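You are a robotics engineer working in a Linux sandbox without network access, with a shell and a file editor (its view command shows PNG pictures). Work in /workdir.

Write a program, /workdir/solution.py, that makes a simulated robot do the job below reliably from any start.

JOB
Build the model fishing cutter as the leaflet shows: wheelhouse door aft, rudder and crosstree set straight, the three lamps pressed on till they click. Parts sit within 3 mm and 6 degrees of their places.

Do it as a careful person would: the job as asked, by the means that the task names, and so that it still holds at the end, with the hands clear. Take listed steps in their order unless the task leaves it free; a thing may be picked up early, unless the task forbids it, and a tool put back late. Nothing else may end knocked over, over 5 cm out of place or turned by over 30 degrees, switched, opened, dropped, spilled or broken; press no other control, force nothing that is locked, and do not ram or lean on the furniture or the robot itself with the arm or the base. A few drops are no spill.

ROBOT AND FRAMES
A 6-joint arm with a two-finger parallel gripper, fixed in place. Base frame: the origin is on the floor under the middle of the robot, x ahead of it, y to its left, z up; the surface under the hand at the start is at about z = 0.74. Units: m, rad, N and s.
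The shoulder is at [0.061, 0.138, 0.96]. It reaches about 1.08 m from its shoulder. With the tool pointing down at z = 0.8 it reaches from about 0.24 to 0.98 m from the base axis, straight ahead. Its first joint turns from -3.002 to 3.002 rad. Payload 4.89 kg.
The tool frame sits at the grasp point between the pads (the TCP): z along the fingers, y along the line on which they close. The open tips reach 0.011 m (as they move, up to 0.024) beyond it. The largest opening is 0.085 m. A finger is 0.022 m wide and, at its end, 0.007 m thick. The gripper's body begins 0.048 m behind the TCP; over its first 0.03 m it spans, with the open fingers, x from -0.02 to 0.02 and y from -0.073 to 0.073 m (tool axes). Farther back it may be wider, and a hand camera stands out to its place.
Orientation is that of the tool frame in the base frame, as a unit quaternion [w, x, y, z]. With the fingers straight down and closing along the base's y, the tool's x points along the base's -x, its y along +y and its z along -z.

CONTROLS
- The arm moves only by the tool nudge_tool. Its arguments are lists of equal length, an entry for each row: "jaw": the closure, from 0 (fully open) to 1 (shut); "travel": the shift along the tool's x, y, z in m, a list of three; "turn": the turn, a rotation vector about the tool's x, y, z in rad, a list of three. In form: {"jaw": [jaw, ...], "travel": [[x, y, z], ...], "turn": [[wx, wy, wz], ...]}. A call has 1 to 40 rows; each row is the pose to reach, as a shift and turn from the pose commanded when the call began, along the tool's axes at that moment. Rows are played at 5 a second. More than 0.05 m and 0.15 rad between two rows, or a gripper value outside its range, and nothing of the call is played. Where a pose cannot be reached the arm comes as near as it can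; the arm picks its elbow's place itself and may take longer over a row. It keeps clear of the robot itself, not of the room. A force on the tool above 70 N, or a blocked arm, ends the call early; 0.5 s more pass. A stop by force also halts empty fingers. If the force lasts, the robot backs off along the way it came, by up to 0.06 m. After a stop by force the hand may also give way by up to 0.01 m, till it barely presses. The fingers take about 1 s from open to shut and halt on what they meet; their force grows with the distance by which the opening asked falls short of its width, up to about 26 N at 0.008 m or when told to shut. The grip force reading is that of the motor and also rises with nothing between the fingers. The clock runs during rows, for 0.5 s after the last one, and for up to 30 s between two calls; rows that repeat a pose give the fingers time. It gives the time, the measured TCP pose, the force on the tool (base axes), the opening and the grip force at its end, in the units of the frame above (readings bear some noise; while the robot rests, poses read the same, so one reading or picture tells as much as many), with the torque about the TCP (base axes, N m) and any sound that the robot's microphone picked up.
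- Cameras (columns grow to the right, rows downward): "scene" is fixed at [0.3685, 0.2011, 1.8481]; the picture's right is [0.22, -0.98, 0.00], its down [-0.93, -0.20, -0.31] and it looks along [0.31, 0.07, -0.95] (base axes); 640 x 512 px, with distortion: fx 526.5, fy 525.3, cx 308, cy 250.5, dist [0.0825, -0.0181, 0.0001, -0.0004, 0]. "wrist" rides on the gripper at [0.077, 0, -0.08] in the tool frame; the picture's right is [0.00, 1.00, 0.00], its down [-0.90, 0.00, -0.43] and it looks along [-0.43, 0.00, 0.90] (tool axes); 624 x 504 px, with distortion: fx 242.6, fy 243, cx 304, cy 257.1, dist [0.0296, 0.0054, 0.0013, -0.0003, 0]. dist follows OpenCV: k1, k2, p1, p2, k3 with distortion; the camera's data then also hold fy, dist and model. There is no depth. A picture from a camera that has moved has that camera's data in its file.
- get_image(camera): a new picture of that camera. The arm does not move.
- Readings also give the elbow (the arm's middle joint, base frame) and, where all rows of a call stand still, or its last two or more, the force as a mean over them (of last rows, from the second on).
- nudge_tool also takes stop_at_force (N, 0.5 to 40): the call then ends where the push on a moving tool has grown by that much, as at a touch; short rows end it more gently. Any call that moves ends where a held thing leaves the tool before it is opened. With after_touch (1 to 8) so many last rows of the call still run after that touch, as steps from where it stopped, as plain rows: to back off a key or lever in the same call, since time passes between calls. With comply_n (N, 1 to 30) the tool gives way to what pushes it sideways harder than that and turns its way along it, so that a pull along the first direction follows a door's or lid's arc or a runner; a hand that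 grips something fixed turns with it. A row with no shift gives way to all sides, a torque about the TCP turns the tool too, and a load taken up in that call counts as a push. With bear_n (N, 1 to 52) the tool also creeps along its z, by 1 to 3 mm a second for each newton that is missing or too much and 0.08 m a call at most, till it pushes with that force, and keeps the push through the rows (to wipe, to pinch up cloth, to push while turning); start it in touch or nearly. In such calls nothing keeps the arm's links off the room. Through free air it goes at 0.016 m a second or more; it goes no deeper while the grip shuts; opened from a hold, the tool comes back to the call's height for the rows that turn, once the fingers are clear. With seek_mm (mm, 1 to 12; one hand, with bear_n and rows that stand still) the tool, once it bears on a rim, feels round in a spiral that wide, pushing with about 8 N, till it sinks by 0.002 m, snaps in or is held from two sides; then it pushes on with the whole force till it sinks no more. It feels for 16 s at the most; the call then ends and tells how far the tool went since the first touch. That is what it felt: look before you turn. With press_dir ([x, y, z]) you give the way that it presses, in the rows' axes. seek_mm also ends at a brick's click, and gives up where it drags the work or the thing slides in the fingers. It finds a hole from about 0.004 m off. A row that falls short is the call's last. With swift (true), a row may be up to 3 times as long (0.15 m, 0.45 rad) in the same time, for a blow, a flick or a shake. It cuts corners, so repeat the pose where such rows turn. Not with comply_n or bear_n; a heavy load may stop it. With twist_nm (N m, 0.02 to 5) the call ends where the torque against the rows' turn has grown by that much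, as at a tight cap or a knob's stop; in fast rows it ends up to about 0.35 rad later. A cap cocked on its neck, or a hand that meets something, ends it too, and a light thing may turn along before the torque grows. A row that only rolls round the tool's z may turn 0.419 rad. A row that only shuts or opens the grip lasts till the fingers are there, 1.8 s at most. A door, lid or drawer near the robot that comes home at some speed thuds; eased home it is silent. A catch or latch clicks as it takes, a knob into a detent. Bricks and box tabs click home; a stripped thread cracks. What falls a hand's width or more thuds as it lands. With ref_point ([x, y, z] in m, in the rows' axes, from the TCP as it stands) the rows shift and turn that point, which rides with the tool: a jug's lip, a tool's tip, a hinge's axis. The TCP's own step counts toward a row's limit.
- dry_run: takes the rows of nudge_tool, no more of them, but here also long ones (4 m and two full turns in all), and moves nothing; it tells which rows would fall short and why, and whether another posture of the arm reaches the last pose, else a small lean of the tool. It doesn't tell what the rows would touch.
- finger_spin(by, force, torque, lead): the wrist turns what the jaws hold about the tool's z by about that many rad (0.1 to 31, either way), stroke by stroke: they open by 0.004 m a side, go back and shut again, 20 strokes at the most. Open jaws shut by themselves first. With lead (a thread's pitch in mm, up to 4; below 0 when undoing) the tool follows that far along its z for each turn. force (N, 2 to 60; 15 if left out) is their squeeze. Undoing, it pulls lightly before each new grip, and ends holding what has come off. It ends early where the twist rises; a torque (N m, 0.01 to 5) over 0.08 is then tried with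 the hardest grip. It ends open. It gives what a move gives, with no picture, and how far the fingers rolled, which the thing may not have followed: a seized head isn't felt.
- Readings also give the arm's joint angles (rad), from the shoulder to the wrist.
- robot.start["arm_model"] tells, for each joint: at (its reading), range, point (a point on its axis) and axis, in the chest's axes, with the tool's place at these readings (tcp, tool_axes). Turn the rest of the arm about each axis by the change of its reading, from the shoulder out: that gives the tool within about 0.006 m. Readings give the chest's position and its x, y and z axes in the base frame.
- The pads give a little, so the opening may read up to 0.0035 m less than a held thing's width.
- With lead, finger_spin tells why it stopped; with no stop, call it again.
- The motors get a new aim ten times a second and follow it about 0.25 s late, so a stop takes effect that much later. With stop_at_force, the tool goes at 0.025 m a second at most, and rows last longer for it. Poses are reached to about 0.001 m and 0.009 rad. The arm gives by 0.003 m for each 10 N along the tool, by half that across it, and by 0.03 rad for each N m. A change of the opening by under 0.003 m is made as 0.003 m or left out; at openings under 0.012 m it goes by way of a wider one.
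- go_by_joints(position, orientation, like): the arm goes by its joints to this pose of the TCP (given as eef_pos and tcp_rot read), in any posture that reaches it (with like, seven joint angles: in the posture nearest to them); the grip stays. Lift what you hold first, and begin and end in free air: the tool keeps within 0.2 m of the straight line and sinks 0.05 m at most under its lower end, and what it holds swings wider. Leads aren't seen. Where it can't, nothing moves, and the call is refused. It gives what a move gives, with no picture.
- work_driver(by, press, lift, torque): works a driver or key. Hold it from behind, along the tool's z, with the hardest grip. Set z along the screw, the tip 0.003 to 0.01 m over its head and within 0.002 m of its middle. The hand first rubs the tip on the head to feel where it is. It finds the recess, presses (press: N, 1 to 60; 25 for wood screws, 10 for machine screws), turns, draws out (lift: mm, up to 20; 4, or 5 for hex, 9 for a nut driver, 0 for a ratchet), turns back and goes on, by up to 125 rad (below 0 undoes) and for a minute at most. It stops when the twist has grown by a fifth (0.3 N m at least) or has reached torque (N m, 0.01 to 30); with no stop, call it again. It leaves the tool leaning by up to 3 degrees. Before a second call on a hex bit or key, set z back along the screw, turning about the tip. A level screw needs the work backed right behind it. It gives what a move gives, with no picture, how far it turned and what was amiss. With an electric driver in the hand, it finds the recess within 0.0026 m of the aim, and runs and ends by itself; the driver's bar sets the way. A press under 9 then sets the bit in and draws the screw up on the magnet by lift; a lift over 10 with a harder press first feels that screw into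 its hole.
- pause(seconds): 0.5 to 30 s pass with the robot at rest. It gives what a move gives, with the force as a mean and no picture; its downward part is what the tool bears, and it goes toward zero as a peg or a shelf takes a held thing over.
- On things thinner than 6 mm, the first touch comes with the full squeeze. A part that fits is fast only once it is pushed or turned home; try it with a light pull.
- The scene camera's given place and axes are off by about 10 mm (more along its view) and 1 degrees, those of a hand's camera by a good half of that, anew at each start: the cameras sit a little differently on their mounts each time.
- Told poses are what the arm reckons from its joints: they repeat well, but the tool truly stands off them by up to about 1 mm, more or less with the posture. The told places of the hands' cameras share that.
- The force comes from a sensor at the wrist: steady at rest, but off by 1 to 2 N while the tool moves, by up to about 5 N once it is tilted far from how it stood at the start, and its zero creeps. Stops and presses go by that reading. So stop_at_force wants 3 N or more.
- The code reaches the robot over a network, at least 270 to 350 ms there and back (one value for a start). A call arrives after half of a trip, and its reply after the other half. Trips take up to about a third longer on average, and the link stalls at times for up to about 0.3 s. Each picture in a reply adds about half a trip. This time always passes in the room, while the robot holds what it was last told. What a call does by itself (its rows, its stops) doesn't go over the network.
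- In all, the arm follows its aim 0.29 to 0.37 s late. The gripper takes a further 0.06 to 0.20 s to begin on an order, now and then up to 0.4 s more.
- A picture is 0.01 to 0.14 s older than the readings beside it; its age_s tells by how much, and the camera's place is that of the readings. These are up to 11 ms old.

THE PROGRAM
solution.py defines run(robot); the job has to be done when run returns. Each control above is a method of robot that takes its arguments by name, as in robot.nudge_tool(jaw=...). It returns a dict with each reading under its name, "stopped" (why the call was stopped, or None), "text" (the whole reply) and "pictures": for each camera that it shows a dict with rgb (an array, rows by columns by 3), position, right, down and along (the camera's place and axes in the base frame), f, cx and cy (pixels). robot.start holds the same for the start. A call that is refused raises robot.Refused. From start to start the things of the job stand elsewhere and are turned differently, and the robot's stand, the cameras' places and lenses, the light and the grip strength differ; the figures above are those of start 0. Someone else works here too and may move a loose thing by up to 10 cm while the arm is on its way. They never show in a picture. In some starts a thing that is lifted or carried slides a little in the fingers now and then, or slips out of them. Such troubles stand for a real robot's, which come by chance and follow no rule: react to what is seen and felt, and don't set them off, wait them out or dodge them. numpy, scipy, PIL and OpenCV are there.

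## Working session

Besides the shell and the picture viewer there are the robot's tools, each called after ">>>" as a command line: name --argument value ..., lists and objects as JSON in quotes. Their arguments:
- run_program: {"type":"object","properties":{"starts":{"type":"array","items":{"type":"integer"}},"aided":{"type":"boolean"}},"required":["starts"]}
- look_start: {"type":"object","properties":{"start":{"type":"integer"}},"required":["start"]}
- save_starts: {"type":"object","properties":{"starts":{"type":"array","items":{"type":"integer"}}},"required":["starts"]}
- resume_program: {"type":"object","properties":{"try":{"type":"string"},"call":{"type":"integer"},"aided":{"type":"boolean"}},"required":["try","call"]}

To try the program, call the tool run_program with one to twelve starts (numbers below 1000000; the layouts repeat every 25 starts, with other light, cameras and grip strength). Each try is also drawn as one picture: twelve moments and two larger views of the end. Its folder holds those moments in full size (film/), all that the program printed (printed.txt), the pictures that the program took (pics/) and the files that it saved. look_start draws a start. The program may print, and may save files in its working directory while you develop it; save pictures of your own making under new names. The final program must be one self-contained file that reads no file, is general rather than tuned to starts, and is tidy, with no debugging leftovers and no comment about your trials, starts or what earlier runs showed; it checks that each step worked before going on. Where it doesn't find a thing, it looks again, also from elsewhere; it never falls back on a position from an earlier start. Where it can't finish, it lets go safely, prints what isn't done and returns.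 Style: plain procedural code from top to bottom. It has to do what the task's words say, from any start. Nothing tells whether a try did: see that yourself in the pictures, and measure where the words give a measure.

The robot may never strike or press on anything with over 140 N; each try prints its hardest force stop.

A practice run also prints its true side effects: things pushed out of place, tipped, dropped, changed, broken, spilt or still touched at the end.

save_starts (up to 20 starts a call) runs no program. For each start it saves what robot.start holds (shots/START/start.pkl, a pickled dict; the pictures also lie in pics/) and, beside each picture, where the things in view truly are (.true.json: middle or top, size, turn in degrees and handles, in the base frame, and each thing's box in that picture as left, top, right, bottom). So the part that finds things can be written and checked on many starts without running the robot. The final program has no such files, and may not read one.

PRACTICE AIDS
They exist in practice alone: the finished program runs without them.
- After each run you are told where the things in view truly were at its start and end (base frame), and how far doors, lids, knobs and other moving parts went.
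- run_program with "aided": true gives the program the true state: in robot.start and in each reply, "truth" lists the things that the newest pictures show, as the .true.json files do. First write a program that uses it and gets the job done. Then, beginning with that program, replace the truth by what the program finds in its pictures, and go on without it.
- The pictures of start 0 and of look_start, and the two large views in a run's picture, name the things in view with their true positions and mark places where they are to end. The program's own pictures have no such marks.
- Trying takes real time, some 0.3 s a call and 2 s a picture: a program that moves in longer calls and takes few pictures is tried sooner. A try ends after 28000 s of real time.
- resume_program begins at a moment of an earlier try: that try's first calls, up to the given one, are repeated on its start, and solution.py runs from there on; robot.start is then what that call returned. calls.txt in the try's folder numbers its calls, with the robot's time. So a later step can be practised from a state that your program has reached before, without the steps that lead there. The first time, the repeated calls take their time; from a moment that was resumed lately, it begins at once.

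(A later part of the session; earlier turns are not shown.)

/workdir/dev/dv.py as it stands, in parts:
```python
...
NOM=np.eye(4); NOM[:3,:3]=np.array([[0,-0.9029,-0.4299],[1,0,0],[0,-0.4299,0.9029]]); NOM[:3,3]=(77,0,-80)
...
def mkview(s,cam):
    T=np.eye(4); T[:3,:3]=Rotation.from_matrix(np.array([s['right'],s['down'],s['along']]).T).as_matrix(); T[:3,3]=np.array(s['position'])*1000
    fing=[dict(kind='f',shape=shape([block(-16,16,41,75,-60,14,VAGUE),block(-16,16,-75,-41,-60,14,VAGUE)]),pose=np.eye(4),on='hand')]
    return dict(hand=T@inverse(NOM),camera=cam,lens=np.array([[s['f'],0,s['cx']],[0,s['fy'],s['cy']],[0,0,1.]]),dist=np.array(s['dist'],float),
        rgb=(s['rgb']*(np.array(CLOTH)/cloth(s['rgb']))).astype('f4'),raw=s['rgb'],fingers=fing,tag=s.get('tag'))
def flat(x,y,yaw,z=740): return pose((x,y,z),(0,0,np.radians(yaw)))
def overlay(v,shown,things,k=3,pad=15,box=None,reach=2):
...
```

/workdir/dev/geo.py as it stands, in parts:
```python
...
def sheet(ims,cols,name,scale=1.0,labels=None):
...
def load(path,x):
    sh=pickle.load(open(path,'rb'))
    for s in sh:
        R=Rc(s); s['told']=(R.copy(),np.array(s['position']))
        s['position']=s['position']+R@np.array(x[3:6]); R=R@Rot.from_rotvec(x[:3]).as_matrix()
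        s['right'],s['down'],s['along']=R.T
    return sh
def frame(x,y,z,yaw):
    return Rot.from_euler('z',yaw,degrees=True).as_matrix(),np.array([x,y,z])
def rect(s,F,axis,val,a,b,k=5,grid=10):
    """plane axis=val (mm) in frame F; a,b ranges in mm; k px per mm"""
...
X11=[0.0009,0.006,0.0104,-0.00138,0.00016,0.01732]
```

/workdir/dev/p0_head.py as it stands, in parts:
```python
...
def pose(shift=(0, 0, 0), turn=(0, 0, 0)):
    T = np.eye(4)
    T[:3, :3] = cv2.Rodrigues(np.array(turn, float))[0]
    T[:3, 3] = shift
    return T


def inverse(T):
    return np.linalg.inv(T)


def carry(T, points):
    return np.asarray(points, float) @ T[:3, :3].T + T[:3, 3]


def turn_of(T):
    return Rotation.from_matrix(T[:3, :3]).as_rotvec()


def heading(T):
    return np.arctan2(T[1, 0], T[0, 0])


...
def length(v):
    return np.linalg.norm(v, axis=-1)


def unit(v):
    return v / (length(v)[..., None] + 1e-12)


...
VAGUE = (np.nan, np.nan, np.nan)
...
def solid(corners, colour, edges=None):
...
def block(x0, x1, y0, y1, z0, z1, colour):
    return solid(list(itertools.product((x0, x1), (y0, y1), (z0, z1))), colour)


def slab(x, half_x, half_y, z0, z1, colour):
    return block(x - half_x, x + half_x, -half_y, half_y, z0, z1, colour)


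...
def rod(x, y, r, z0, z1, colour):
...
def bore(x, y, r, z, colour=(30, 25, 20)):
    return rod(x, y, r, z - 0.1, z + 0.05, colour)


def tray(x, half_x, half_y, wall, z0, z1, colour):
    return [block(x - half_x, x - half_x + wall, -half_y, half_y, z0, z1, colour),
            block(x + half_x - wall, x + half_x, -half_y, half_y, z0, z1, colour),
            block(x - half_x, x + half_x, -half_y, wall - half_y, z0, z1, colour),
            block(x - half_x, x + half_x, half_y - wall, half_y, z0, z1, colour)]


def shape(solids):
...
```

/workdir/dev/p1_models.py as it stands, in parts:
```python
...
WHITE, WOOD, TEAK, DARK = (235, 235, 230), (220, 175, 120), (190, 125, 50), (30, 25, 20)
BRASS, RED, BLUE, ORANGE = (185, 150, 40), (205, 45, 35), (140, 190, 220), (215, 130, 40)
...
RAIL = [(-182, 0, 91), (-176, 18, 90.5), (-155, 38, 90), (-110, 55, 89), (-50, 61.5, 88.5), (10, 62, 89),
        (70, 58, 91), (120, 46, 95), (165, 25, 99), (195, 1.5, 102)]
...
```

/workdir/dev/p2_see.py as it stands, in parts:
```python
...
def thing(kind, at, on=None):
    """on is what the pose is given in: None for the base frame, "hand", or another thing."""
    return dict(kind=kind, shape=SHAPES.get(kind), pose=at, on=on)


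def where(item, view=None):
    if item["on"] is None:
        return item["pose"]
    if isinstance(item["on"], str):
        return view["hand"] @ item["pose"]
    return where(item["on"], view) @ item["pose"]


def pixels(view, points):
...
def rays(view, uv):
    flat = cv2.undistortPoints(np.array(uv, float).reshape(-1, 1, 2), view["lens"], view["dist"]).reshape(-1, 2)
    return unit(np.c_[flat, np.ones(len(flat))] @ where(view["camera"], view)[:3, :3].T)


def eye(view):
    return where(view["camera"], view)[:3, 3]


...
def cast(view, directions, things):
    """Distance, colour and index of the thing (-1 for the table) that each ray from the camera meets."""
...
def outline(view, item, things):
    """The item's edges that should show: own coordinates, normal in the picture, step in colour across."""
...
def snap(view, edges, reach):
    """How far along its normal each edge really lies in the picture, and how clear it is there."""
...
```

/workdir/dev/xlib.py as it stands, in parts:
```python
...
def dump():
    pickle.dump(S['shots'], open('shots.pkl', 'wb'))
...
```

View /workdir/v/a.png

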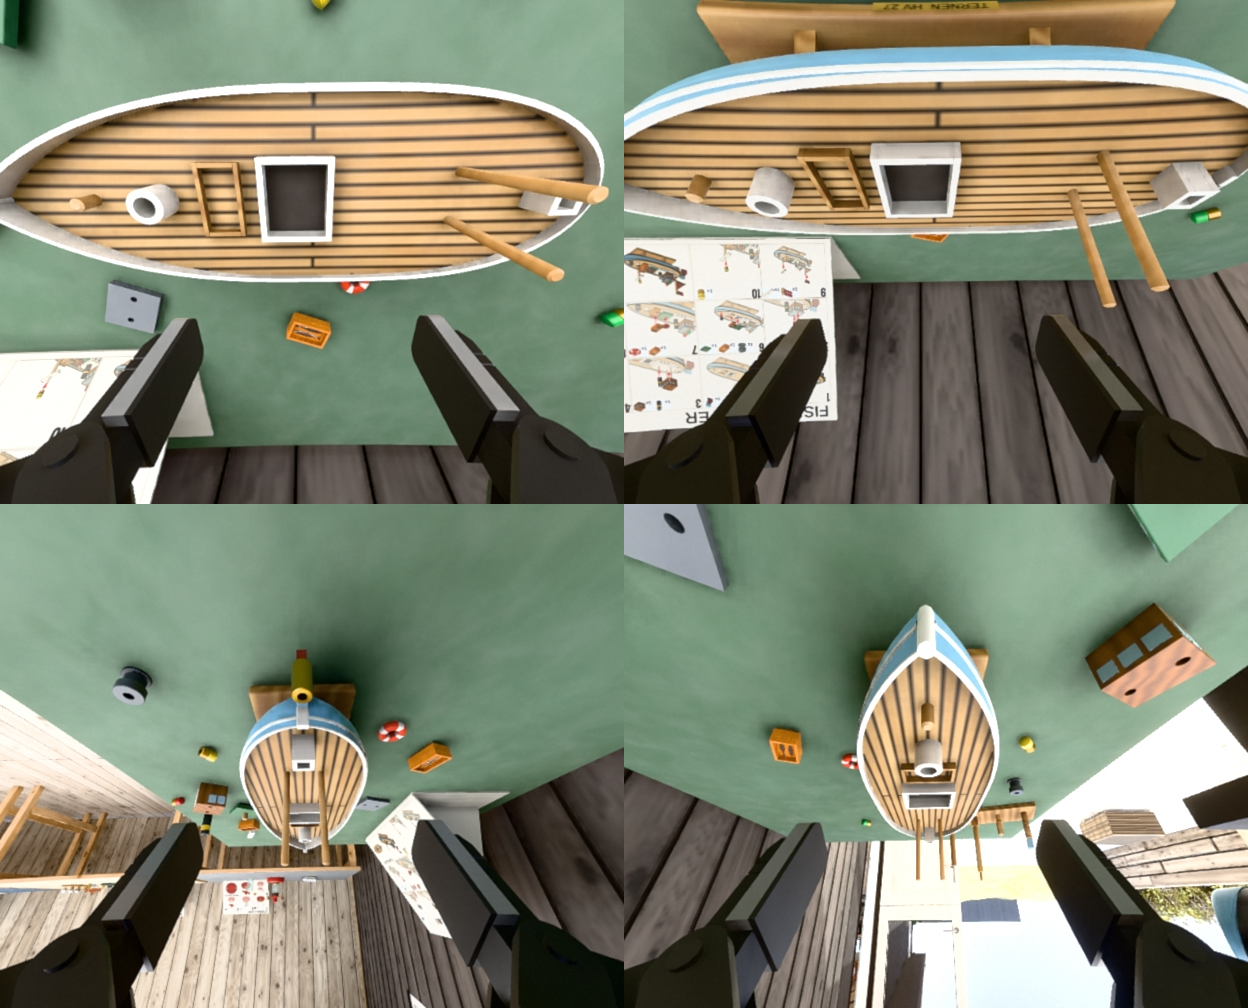

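```bash
cd /workdir/dev; cat > t2.py <<'E'
from geo import *
sh=load('../runs/004_start11/shots.pkl',X11)
F=frame(0.713,-0.132,0.740,-90)
ims=[rect(sh[i],F,'z',82,(-205,205),(-70,70),k=3.5) for i in (7,3)]
ims.append(rect(sh[25],F,'y',-40,(-205,205),(-10,110),k=3.5))
sheet(ims,1,'a.png')
for i in range(32): print(i,sh[i]['tag'],sh[i]['position'],sh[i]['along'])
E
python t2.py
```

```text
0 hull [0.7124 0.0842 0.9895] [ 0.0094 -0.4345 -0.9006]
1 hull [0.7124 0.0037 0.9895] [ 0.0048 -0.4308 -0.9024]
2 hull [ 0.7124 -0.0965  0.9891] [ 0.005  -0.4307 -0.9025]
3 hull [ 0.7129 -0.1759  0.9895] [ 0.0052 -0.4301 -0.9028]
4 hull [ 0.7125 -0.2477  0.99  ] [ 0.0056 -0.427  -0.9042]
5 hull [ 0.678  -0.2842  0.9891] [ 0.4283  0.004  -0.9036]
6 hull [ 0.6781 -0.2141  0.9897] [ 0.4269  0.0079 -0.9043]
7 hull [ 0.6782 -0.1344  0.9894] [ 0.4275  0.0044 -0.904 ]
8 hull [ 0.6778 -0.0343  0.9892] [ 0.4324  0.0085 -0.9016]
9 hull [0.6778 0.0458 0.9896] [ 0.4258  0.0075 -0.9048]
10 hull [0.7156 0.0111 0.9891] [-0.0051  0.4255 -0.9049]
11 hull [ 0.7159 -0.0683  0.9901] [-0.0051  0.4244 -0.9055]
12 hull [ 0.7158 -0.1689  0.9894] [-0.0116  0.4295 -0.903 ]
13 hull [ 0.7154 -0.2486  0.9901] [-0.004   0.4269 -0.9043]
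14 hull [ 0.7138 -0.3181  0.99  ] [ 0.0007  0.4248 -0.9053]
15 hull [ 0.7423 -0.1542  0.9886] [-0.3345  0.2678 -0.9035]
16 hull [ 0.7428 -0.0544  0.9893] [-0.3359  0.2752 -0.9008]
17 hull [0.7423 0.0252 0.9895] [-0.3265  0.2693 -0.906 ]
18 hull [0.7409 0.0724 0.9891] [-0.3266 -0.2858 -0.9009]
19 hull [ 0.7406 -0.0079  0.9892] [-0.3277 -0.2823 -0.9016]
20 hull [ 0.741  -0.1078  0.9902] [-0.3275 -0.2823 -0.9017]
21 hull [ 0.7408 -0.1886  0.989 ] [-0.3267 -0.2826 -0.9019]
22 hull [ 0.7408 -0.2575  0.9897] [-0.3263 -0.2826 -0.902 ]
23 hullside [0.5933 0.0659 0.9333] [ 0.9084  0.0042 -0.4181]
24 hullside [ 0.5922 -0.0331  0.9332] [ 0.9088  0.0059 -0.4173]
25 hullside [ 0.5922 -0.1337  0.9332] [ 0.9086  0.0051 -0.4177]
26 hullside [ 0.5926 -0.2131  0.9326] [ 0.9093 -0.0063 -0.416 ]
27 hullside [ 0.5923 -0.2835  0.9323] [ 0.9093  0.005  -0.4161]
28 hullside [0.7128 0.1724 0.9266] [ 0.0029 -0.8684 -0.4958]
29 hullside [0.6449 0.1472 0.9264] [ 0.5619 -0.6627 -0.495 ]
30 hullside [ 0.7147 -0.3878  0.9261] [-0.0042  0.8677 -0.497 ]
31 hullside [ 0.6474 -0.3646  0.927 ] [ 0.5525  0.6679 -0.4987]
```

View /workdir/v/a.png

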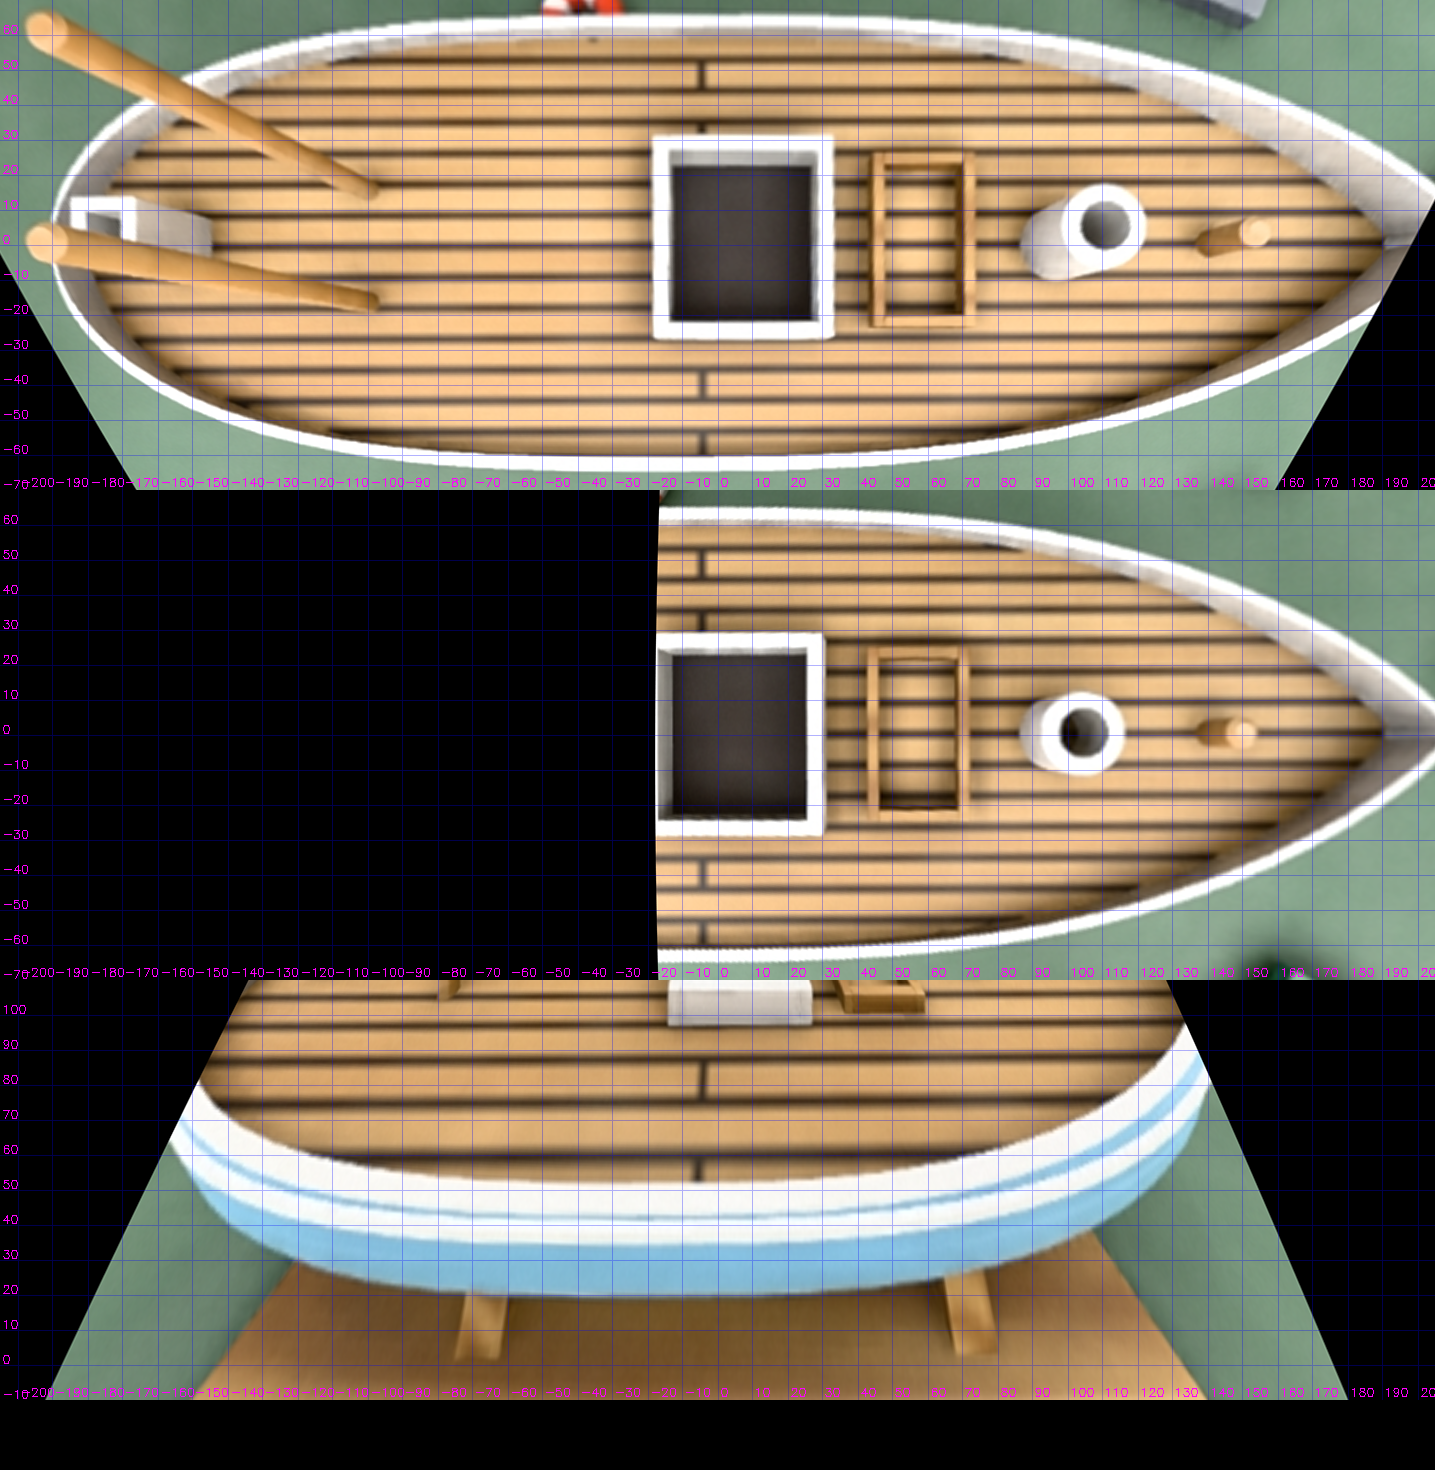

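```bash
cd /workdir/dev; cat > pfit.py <<'E'
from dv import *
import dv
G=dv.__dict__
COUNTS=[]; STATE=dict(i=0,rec=True)
def cnt(n):
    if STATE['rec']: COUNTS.append(n); return n
    STATE['i']+=1; return COUNTS[STATE['i']-1]
def edge(a,b,radius=0.0):
    a,b=np.array(a,float),np.array(b,float); n=cnt(int(np.clip(length(b-a)/1.5,1,24)))
    points=a+(b-a)*(np.arange(n)[:,None]+0.5)/n
    return np.c_[points,np.tile(unit(b-a),(n,1)),np.full(n,radius)]
def circle(x,y,z,r,radius=0.0):
    a=np.linspace(0,2*np.pi,cnt(int(np.clip(5*r,16,40))),endpoint=False)
    return np.c_[x+r*np.cos(a),y+r*np.sin(a),z+0*a,-np.sin(a),np.cos(a),0*a,radius+0*a]
G['edge']=edge; G['circle']=circle
def build(f,P,rec):
    if rec: COUNTS.clear()
    STATE.update(i=0,rec=rec); s=f(P); STATE['rec']=True; return s
def pts(view,item,samples):
    T=where(item,view); p,a=carry(T,samples[:,:3]),samples[:,3:6]@T[:3,:3].T
    return p+unit(np.cross(a,unit(p-eye(view))))*samples[:,6:]
def pfit(f,P,SD,item,views,free,others=(),reaches=(4,3,2,1.5,1.5),quiet=False):
    names=[k for k in P if SD.get(k,SD.get('*',0))>0]; P0=dict(P); sd=np.array([SD.get(k,SD.get('*')) for k in names])
    first=[t['pose'] for t,_ in free]; spread=np.array([s for _,s in free],float).ravel(); used=np.flatnonzero(spread)
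    x=np.zeros(len(names)+len(used))
    def setp(x):
        for k,v,s in zip(names,x,sd): P[k]=P0[k]+v*s
        full=np.zeros(len(spread)); full[used]=x[len(names):]*spread[used]
        for (t,_),T,v in zip(free,first,full.reshape(-1,6)): t['pose']=T@pose(v[:3],v[3:])
    for reach in reaches:
        setp(x); item['shape']=build(f,P,True); E0=item['shape']['edges']; M=[]
        for v in views:
            e=outline(v,item,[item]+list(others)); M.append((v,e)+snap(v,e,reach))
        def miss(x,shape_too):
            setp(x); E=build(f,P,False)['edges'] if shape_too else E0
            assert len(E)==len(E0)
            return np.concatenate([np.sum((pixels(v,pts(v,item,E[e['index']]))-e['uv'])*e['normal'],1)-o for v,e,o,w in M])
        trust=np.concatenate([m[3] for m in M]); m0=miss(x,False)
        J=np.array([(miss(x+1e-4*e,i<len(names))-m0)/1e-4 for i,e in enumerate(np.eye(len(x)))]).T
        step=np.zeros(len(x))
        for scale in (reach/2,reach/3,reach/4,reach/4):
            w=trust/(1+((m0+J@step)/scale)**2)/scale**2/4; W=J.T*w; H=W@J+np.eye(len(x))
            step=-np.linalg.solve(H,W@m0+x)
        x=x+step; r=m0+J@step
        print('reach',reach,'n',len(r),'found %.2f'%np.mean((trust>0)&(abs(r)<1)),'med %.2f'%np.median(abs(r[trust>0])))
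    setp(x); item['shape']=build(f,P,True); s=np.sqrt(np.diag(np.linalg.inv(H)))
    print({k:round(float(P[k]),2) for k in P}); print('weak',{k:round(float(a*b),2) for k,a,b in zip(names,s,sd) if a*b>0.15})
    return P
def colours(item,views,others=()):
    """median seen colour over the shading factor, for each distinct colour of the shape"""
    acc={}
    sh0=item['shape']; cols=sh0['colours']; keys=[tuple(c) for c in cols]; U=sorted(set(k for k in keys if not np.isnan(k[0])))
    tmp=dict(sh0); tmp['colours']=np.array([[1,U.index(k)+1,0] if not np.isnan(k[0]) else [np.nan]*3 for k in keys],float)
    it=dict(item); it['shape']=tmp
    for v in views:
        h,w=v['rgb'].shape[:2]; uv=np.stack(np.meshgrid(np.arange(0,w,2),np.arange(0,h,2)),-1).reshape(-1,2)
        d,c,o=cast(v,rays(v,uv),[it]+list(others)+v['fingers']); k=np.flatnonzero((o==0)&~np.isnan(c[:,0]))
        for i in k: acc.setdefault((int(round(c[i,1]/c[i,0]))-1,bool(c[i,0]>0.9)),[]).append(v['rgb'][uv[i,1],uv[i,0]]/c[i,0])
    for (i,top),a in sorted(acc.items()): print(np.array(U[i]).astype(int),'top' if top else 'side',np.median(a,0).round(),len(a))
sh=pickle.load(open('../runs/004_start11/shots.pkl','rb'))
cam=thing('camera',NOM@pose((-1.38,0.16,17.32),(0.0009,0.006,0.0104)),'hand')
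V=[mkview(s,cam) for s in sh]
E
cat > f_hull.py <<'E'
from pfit import *
RX=[-182,-176,-155,-110,-50,10,70,120,165,195]
P=dict(deck=82,pitch=8.8,seam=0.8,rw=2.8,cx=5.5,chx=24.5,chy=27.5,cw=4.5,cz=94,fx=56.5,fhx=14,fhy=24,fw=3,fz=87,mx=95.5,mr=10.5,mz=103,mb=6,
 sx=-152.5,sh=8.3,sz=103,sb=4.5,px=140.5,pr=3.7,pz=97,gx=-192.5,gr=6.5,gz=76,gz0=46,gb=3.4,dx=-101,dy=15.7,dr=3,dz=162,x0=-182,x9=195,cross=-5,bx=0,bhx=118,bhy=42,bz=9)
for i,(x,y,z) in enumerate(RAIL): P['y%d'%i]=y; P['z%d'%i]=z
def f(P):
    R=[(RX[i] if 0<i<9 else P['x%d'%i],P['y%d'%i],P['z%d'%i]) for i in range(10)]; D=P['deck']
    mirrored=[(x,-y,z) for x,y,z in R[:0:-1]]+R
    spline=CubicSpline(np.arange(len(mirrored)),mirrored); t=np.linspace(0,len(mirrored)-1,55); outer=spline(t)
    inner=outer+P['rw']*unit(np.cross(spline(t,1),(0,0,1))); solids=[]
    for i in range(len(t)-1):
        top=np.array([outer[i],outer[i+1],inner[i],inner[i+1]]); along=unit(spline(t[i],1))
        marks=[edge(p-along,p+along) for p in (outer[i],inner[i])]
        solids.append(solid(np.vstack([top,top*(0.98,0.98,0)+(0,0,D-1)]),WHITE,marks))
    side=outer[len(t)//2:]
    for a,b in zip(side[:-3:3],side[3::3]):
        rim=np.array([(p[0]*0.98,s*p[1]*0.98,D) for p in (a,b) for s in (1,-1)])
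        solids.append(solid(np.vstack([rim,rim-(0,0,1)]),WOOD,[]))
        solids.append(solid(np.vstack([rim-(0,0,0.5),rim*(0.95,0.7,0.4)]),VAGUE))
    for k in range(-5,6):
        y=k*P['pitch']; lo,hi=[(-172,180),(-172,172),(-168,160),(-160,145),(-148,125),(-128,100)][abs(k)]
        solids.append(block(lo,hi,y-P['seam'],y+P['seam'],D-0.1,D+0.03,(110,80,55)))
    p=P
    return shape(solids+[slab(p['bx'],p['bhx'],p['bhy'],0,p['bz'],(150,105,50)),slab(0,75,30,9,40,VAGUE),block(-188,170,-3,3,18,70,VAGUE),block(190,200,-3,3,70,104,VAGUE),block(-187,-177,-3,3,60,92,VAGUE)]
      +tray(p['cx'],p['chx'],p['chy'],p['cw'],D,p['cz'],WHITE)+tray(p['fx'],p['fhx'],p['fhy'],p['fw'],D,p['fz'],TEAK)+[slab(p['cx'],p['chx']-p['cw'],p['chy']-p['cw'],D,D+0.5,(65,58,55)),
        rod(p['mx'],0,p['mr'],D,p['mz'],WHITE),bore(p['mx'],0,p['mb'],p['mz'],(110,110,105)),
        slab(p['sx'],p['sh'],p['sh'],D,p['sz'],WHITE),slab(p['sx'],p['sb'],p['sb'],p['sz']-0.1,p['sz']+0.05,(100,100,95)),
        rod(p['px'],0,p['pr'],D,p['pz'],WOOD),rod(p['gx'],0,p['gr'],p['gz0'],p['gz'],BRASS),bore(p['gx'],0,p['gb'],p['gz']),
        rod(p['dx'],p['dy'],p['dr'],D,p['dz'],WOOD),rod(p['dx'],-p['dy'],p['dr'],D,p['dz'],WOOD)])
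if __name__=='__main__':
    hull=thing('hull',flat(713,-132,-90))
    SD={'*':2,'pitch':0.2,'seam':0.3,'y0':0,'cross':0,'cx':0,'bx':4,'bhx':6,'bhy':4}
    use=[0,1,2,3,4,5,6,7,8,9,10,12,14,16,19,21,23,25,27,28,30]
    P=pfit(f,P,SD,hull,[V[i] for i in use],[(hull,(3,3,0,0,0,0.03)),(cam,(1,1,1,.005,.005,.005))])
    print(hull['pose'][:3,3],np.degrees(heading(hull['pose']))); c=inverse(NOM)@cam['pose']; print(c[:3,3],turn_of(c)*1000)
    pickle.dump((P,hull['pose'],cam['pose']),open('hull.pkl','wb'))
    colours(hull,[V[i] for i in (2,7,12,25)])
    sheet([overlay(V[i],[hull],[hull],2.5) for i in (7,25,9)],1,'a.png')
E
time python f_hull.py
```

```text
reach 4 n 32016 found 0.79 med 0.28
reach 3 n 31958 found 0.84 med 0.26
reach 2 n 31965 found 0.85 med 0.25
reach 1.5 n 32122 found 0.85 med 0.25
reach 1.5 n 32130 found 0.85 med 0.25
{'deck': 81.32, 'pitch': 8.87, 'seam': 1.18, 'rw': 3.55, 'cx': 5.5, 'chx': 24.15, 'chy': 27.12, 'cw': 4.3, 'cz': 92.92, 'fx': 55.51, 'fhx': 13.98, 'fhy': 24.06, 'fw': 3.04, 'fz': 87.89, 'mx': 95.43, 'mr': 10.61, 'mz': 102.92, 'mb': 6.02, 'sx': -154.39, 'sh': 8.11, 'sz': 103.04, 'sb': 4.26, 'px': 139.35, 'pr': 3.98, 'pz': 95.7, 'gx': -193.29, 'gr': 6.64, 'gz': 75.24, 'gz0': 47.88, 'gb': 3.16, 'dx': -101.57, 'dy': 15.99, 'dr': 3.04, 'dz': 160.67, 'x0': -182.68, 'x9': 194.55, 'cross': -5.0, 'bx': 0.68, 'bhx': 118.2, 'bhy': 44.21, 'bz': 9.07, 'y0': 0.0, 'z0': 90.4, 'y1': 21.6, 'z1': 89.69, 'y2': 41.28, 'z2': 88.84, 'y3': 57.28, 'z3': 87.48, 'y4': 62.88, 'z4': 86.17, 'y5': 63.25, 'z5': 86.12, 'y6': 59.07, 'z6': 88.0, 'y7': 47.27, 'z7': 91.38, 'y8': 26.44, 'z8': 95.58, 'y9': -1.13, 'z9': 100.08}
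weak {'gz0': 0.32, 'x0': 0.18, 'x9': 1.23, 'bx': 0.84, 'bhx': 0.85, 'bz': 1.43, 'z0': 0.31, 'y1': 0.17, 'z1': 0.16, 'z4': 0.17, 'z5': 0.16, 'z8': 0.15, 'y9': 1.26, 'z9': 0.61}
[ 713.2942 -133.4571  740.    ] -89.8071471864068
[-1.5031  0.1586 17.6466] [ 1.4515  6.6488 10.5657]
[65 58 55] top [51. 49. 42.] 3413
[100 100  95] side [237. 256. 234.] 2
[100 100  95] top [113. 118. 102.] 93
[110  80  55] side [196. 169. 113.] 61
[110  80  55] top [102.  88.  60.] 12614
[110 110 105] side [238. 258. 239.] 2
[110 110 105] top [105. 111.  98.] 166
[150 105  50] side [194. 156.  89.] 852
[150 105  50] top [118.  96.  52.] 2981
[190 125  50] side [128.  94.  31.] 684
[190 125  50] top [185. 158. 100.] 1012
[220 175 120] side [242. 194. 102.] 2355
[220 175 120] top [187. 164. 108.] 45103
[235 235 230] side [216. 215. 182.] 10227
[235 235 230] top [214. 234. 219.] 8784
real	0m25.365s
user	0m31.293s
sys	0m2.065s
```

View /workdir/v/a.png

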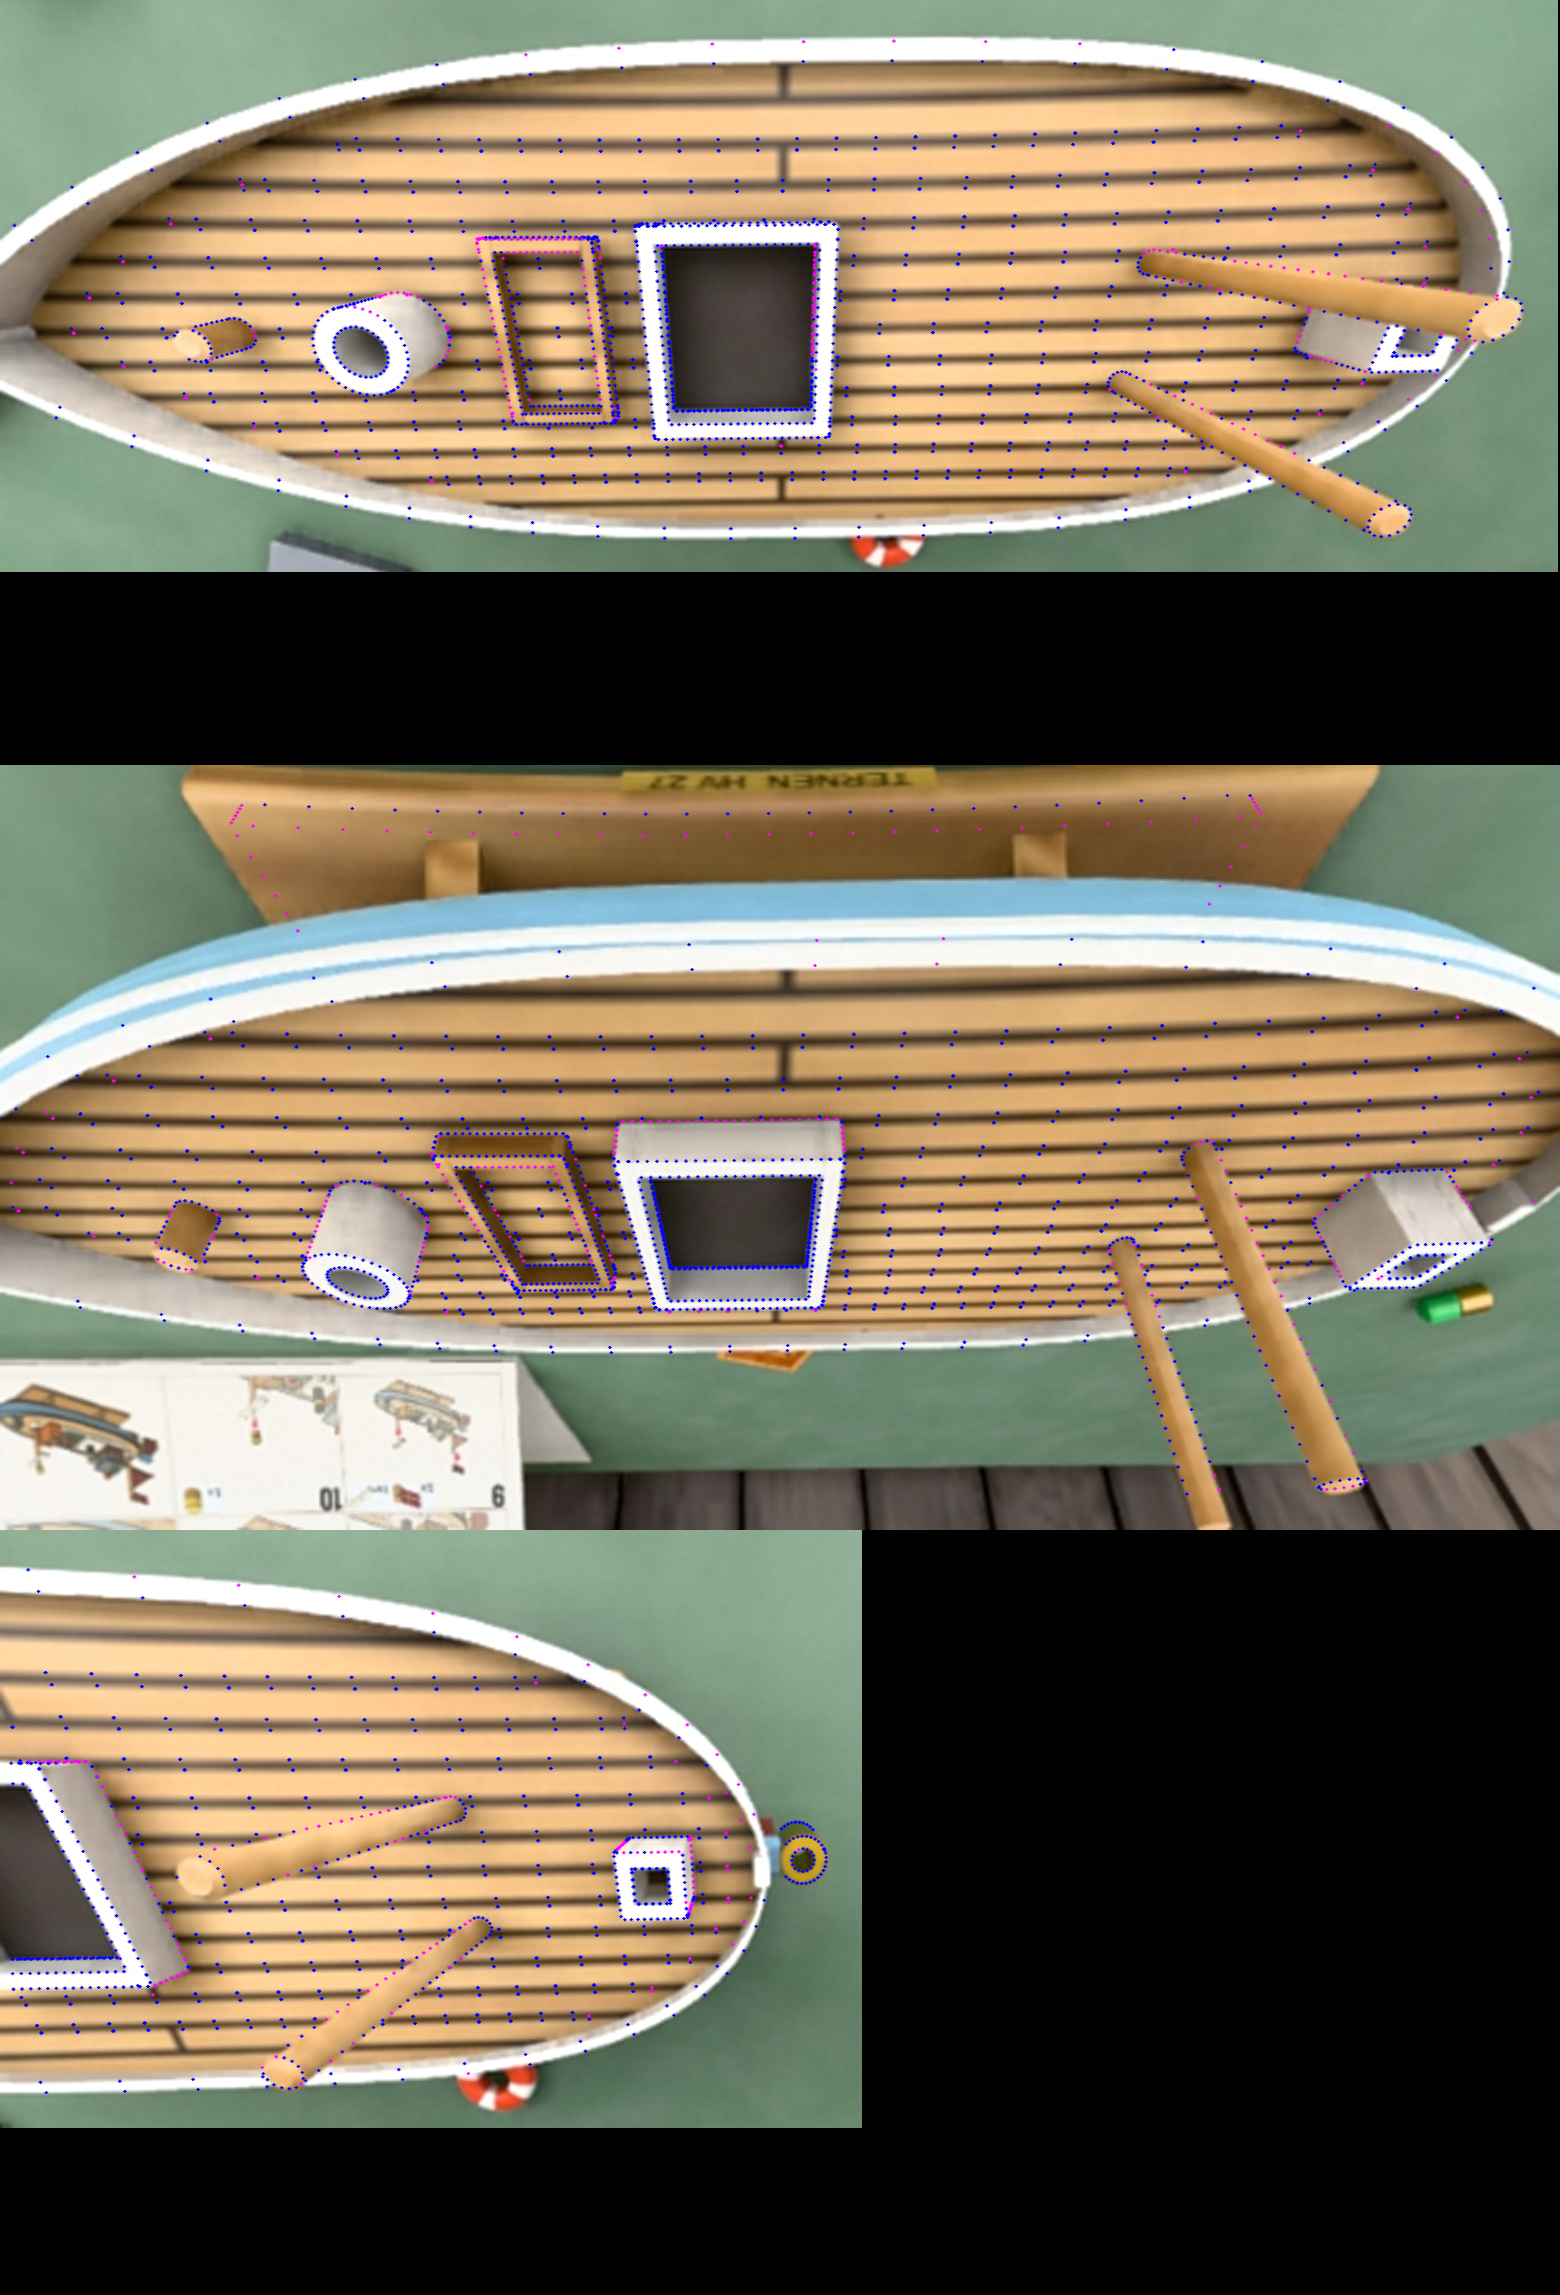

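```bash
cd /workdir/dev; cat > t2.py <<'E'
from pfit import *
cam['pose']=pickle.load(open('hull.pkl','rb'))[2]
T=dict(casing=(713,-476,34,range(32,37),20,65),house=(540,-253,-28,range(37,42),20,45),funnel=(480,-404,0,range(42,47),24,32),hatch=(582,-351,-123,range(47,52),15,45),box=(568,-461,114,range(52,57),12,33),capstan=(558,12,0,range(57,61),12,22))
ims=[]
for k,(x,y,a,idx,z,r) in T.items():
    row=[]
    for i in idx:
        v=V[i]; c=pixels(v,np.array([x,y,740+z])); s=r*243/length(eye(v)-(x,y,740+z))*1.15
        M=np.array([[130/s,0,130-c[0]*130/s],[0,130/s,130-c[1]*130/s]]); row.append(cv2.warpAffine(v['raw'],M,(260,260),flags=cv2.INTER_CUBIC))
    while len(row)<5: row.append(row[0]*0)
    ims+=row
sheet(ims,5,'a.png')
E
python t2.py
```

```text
(no output)
```

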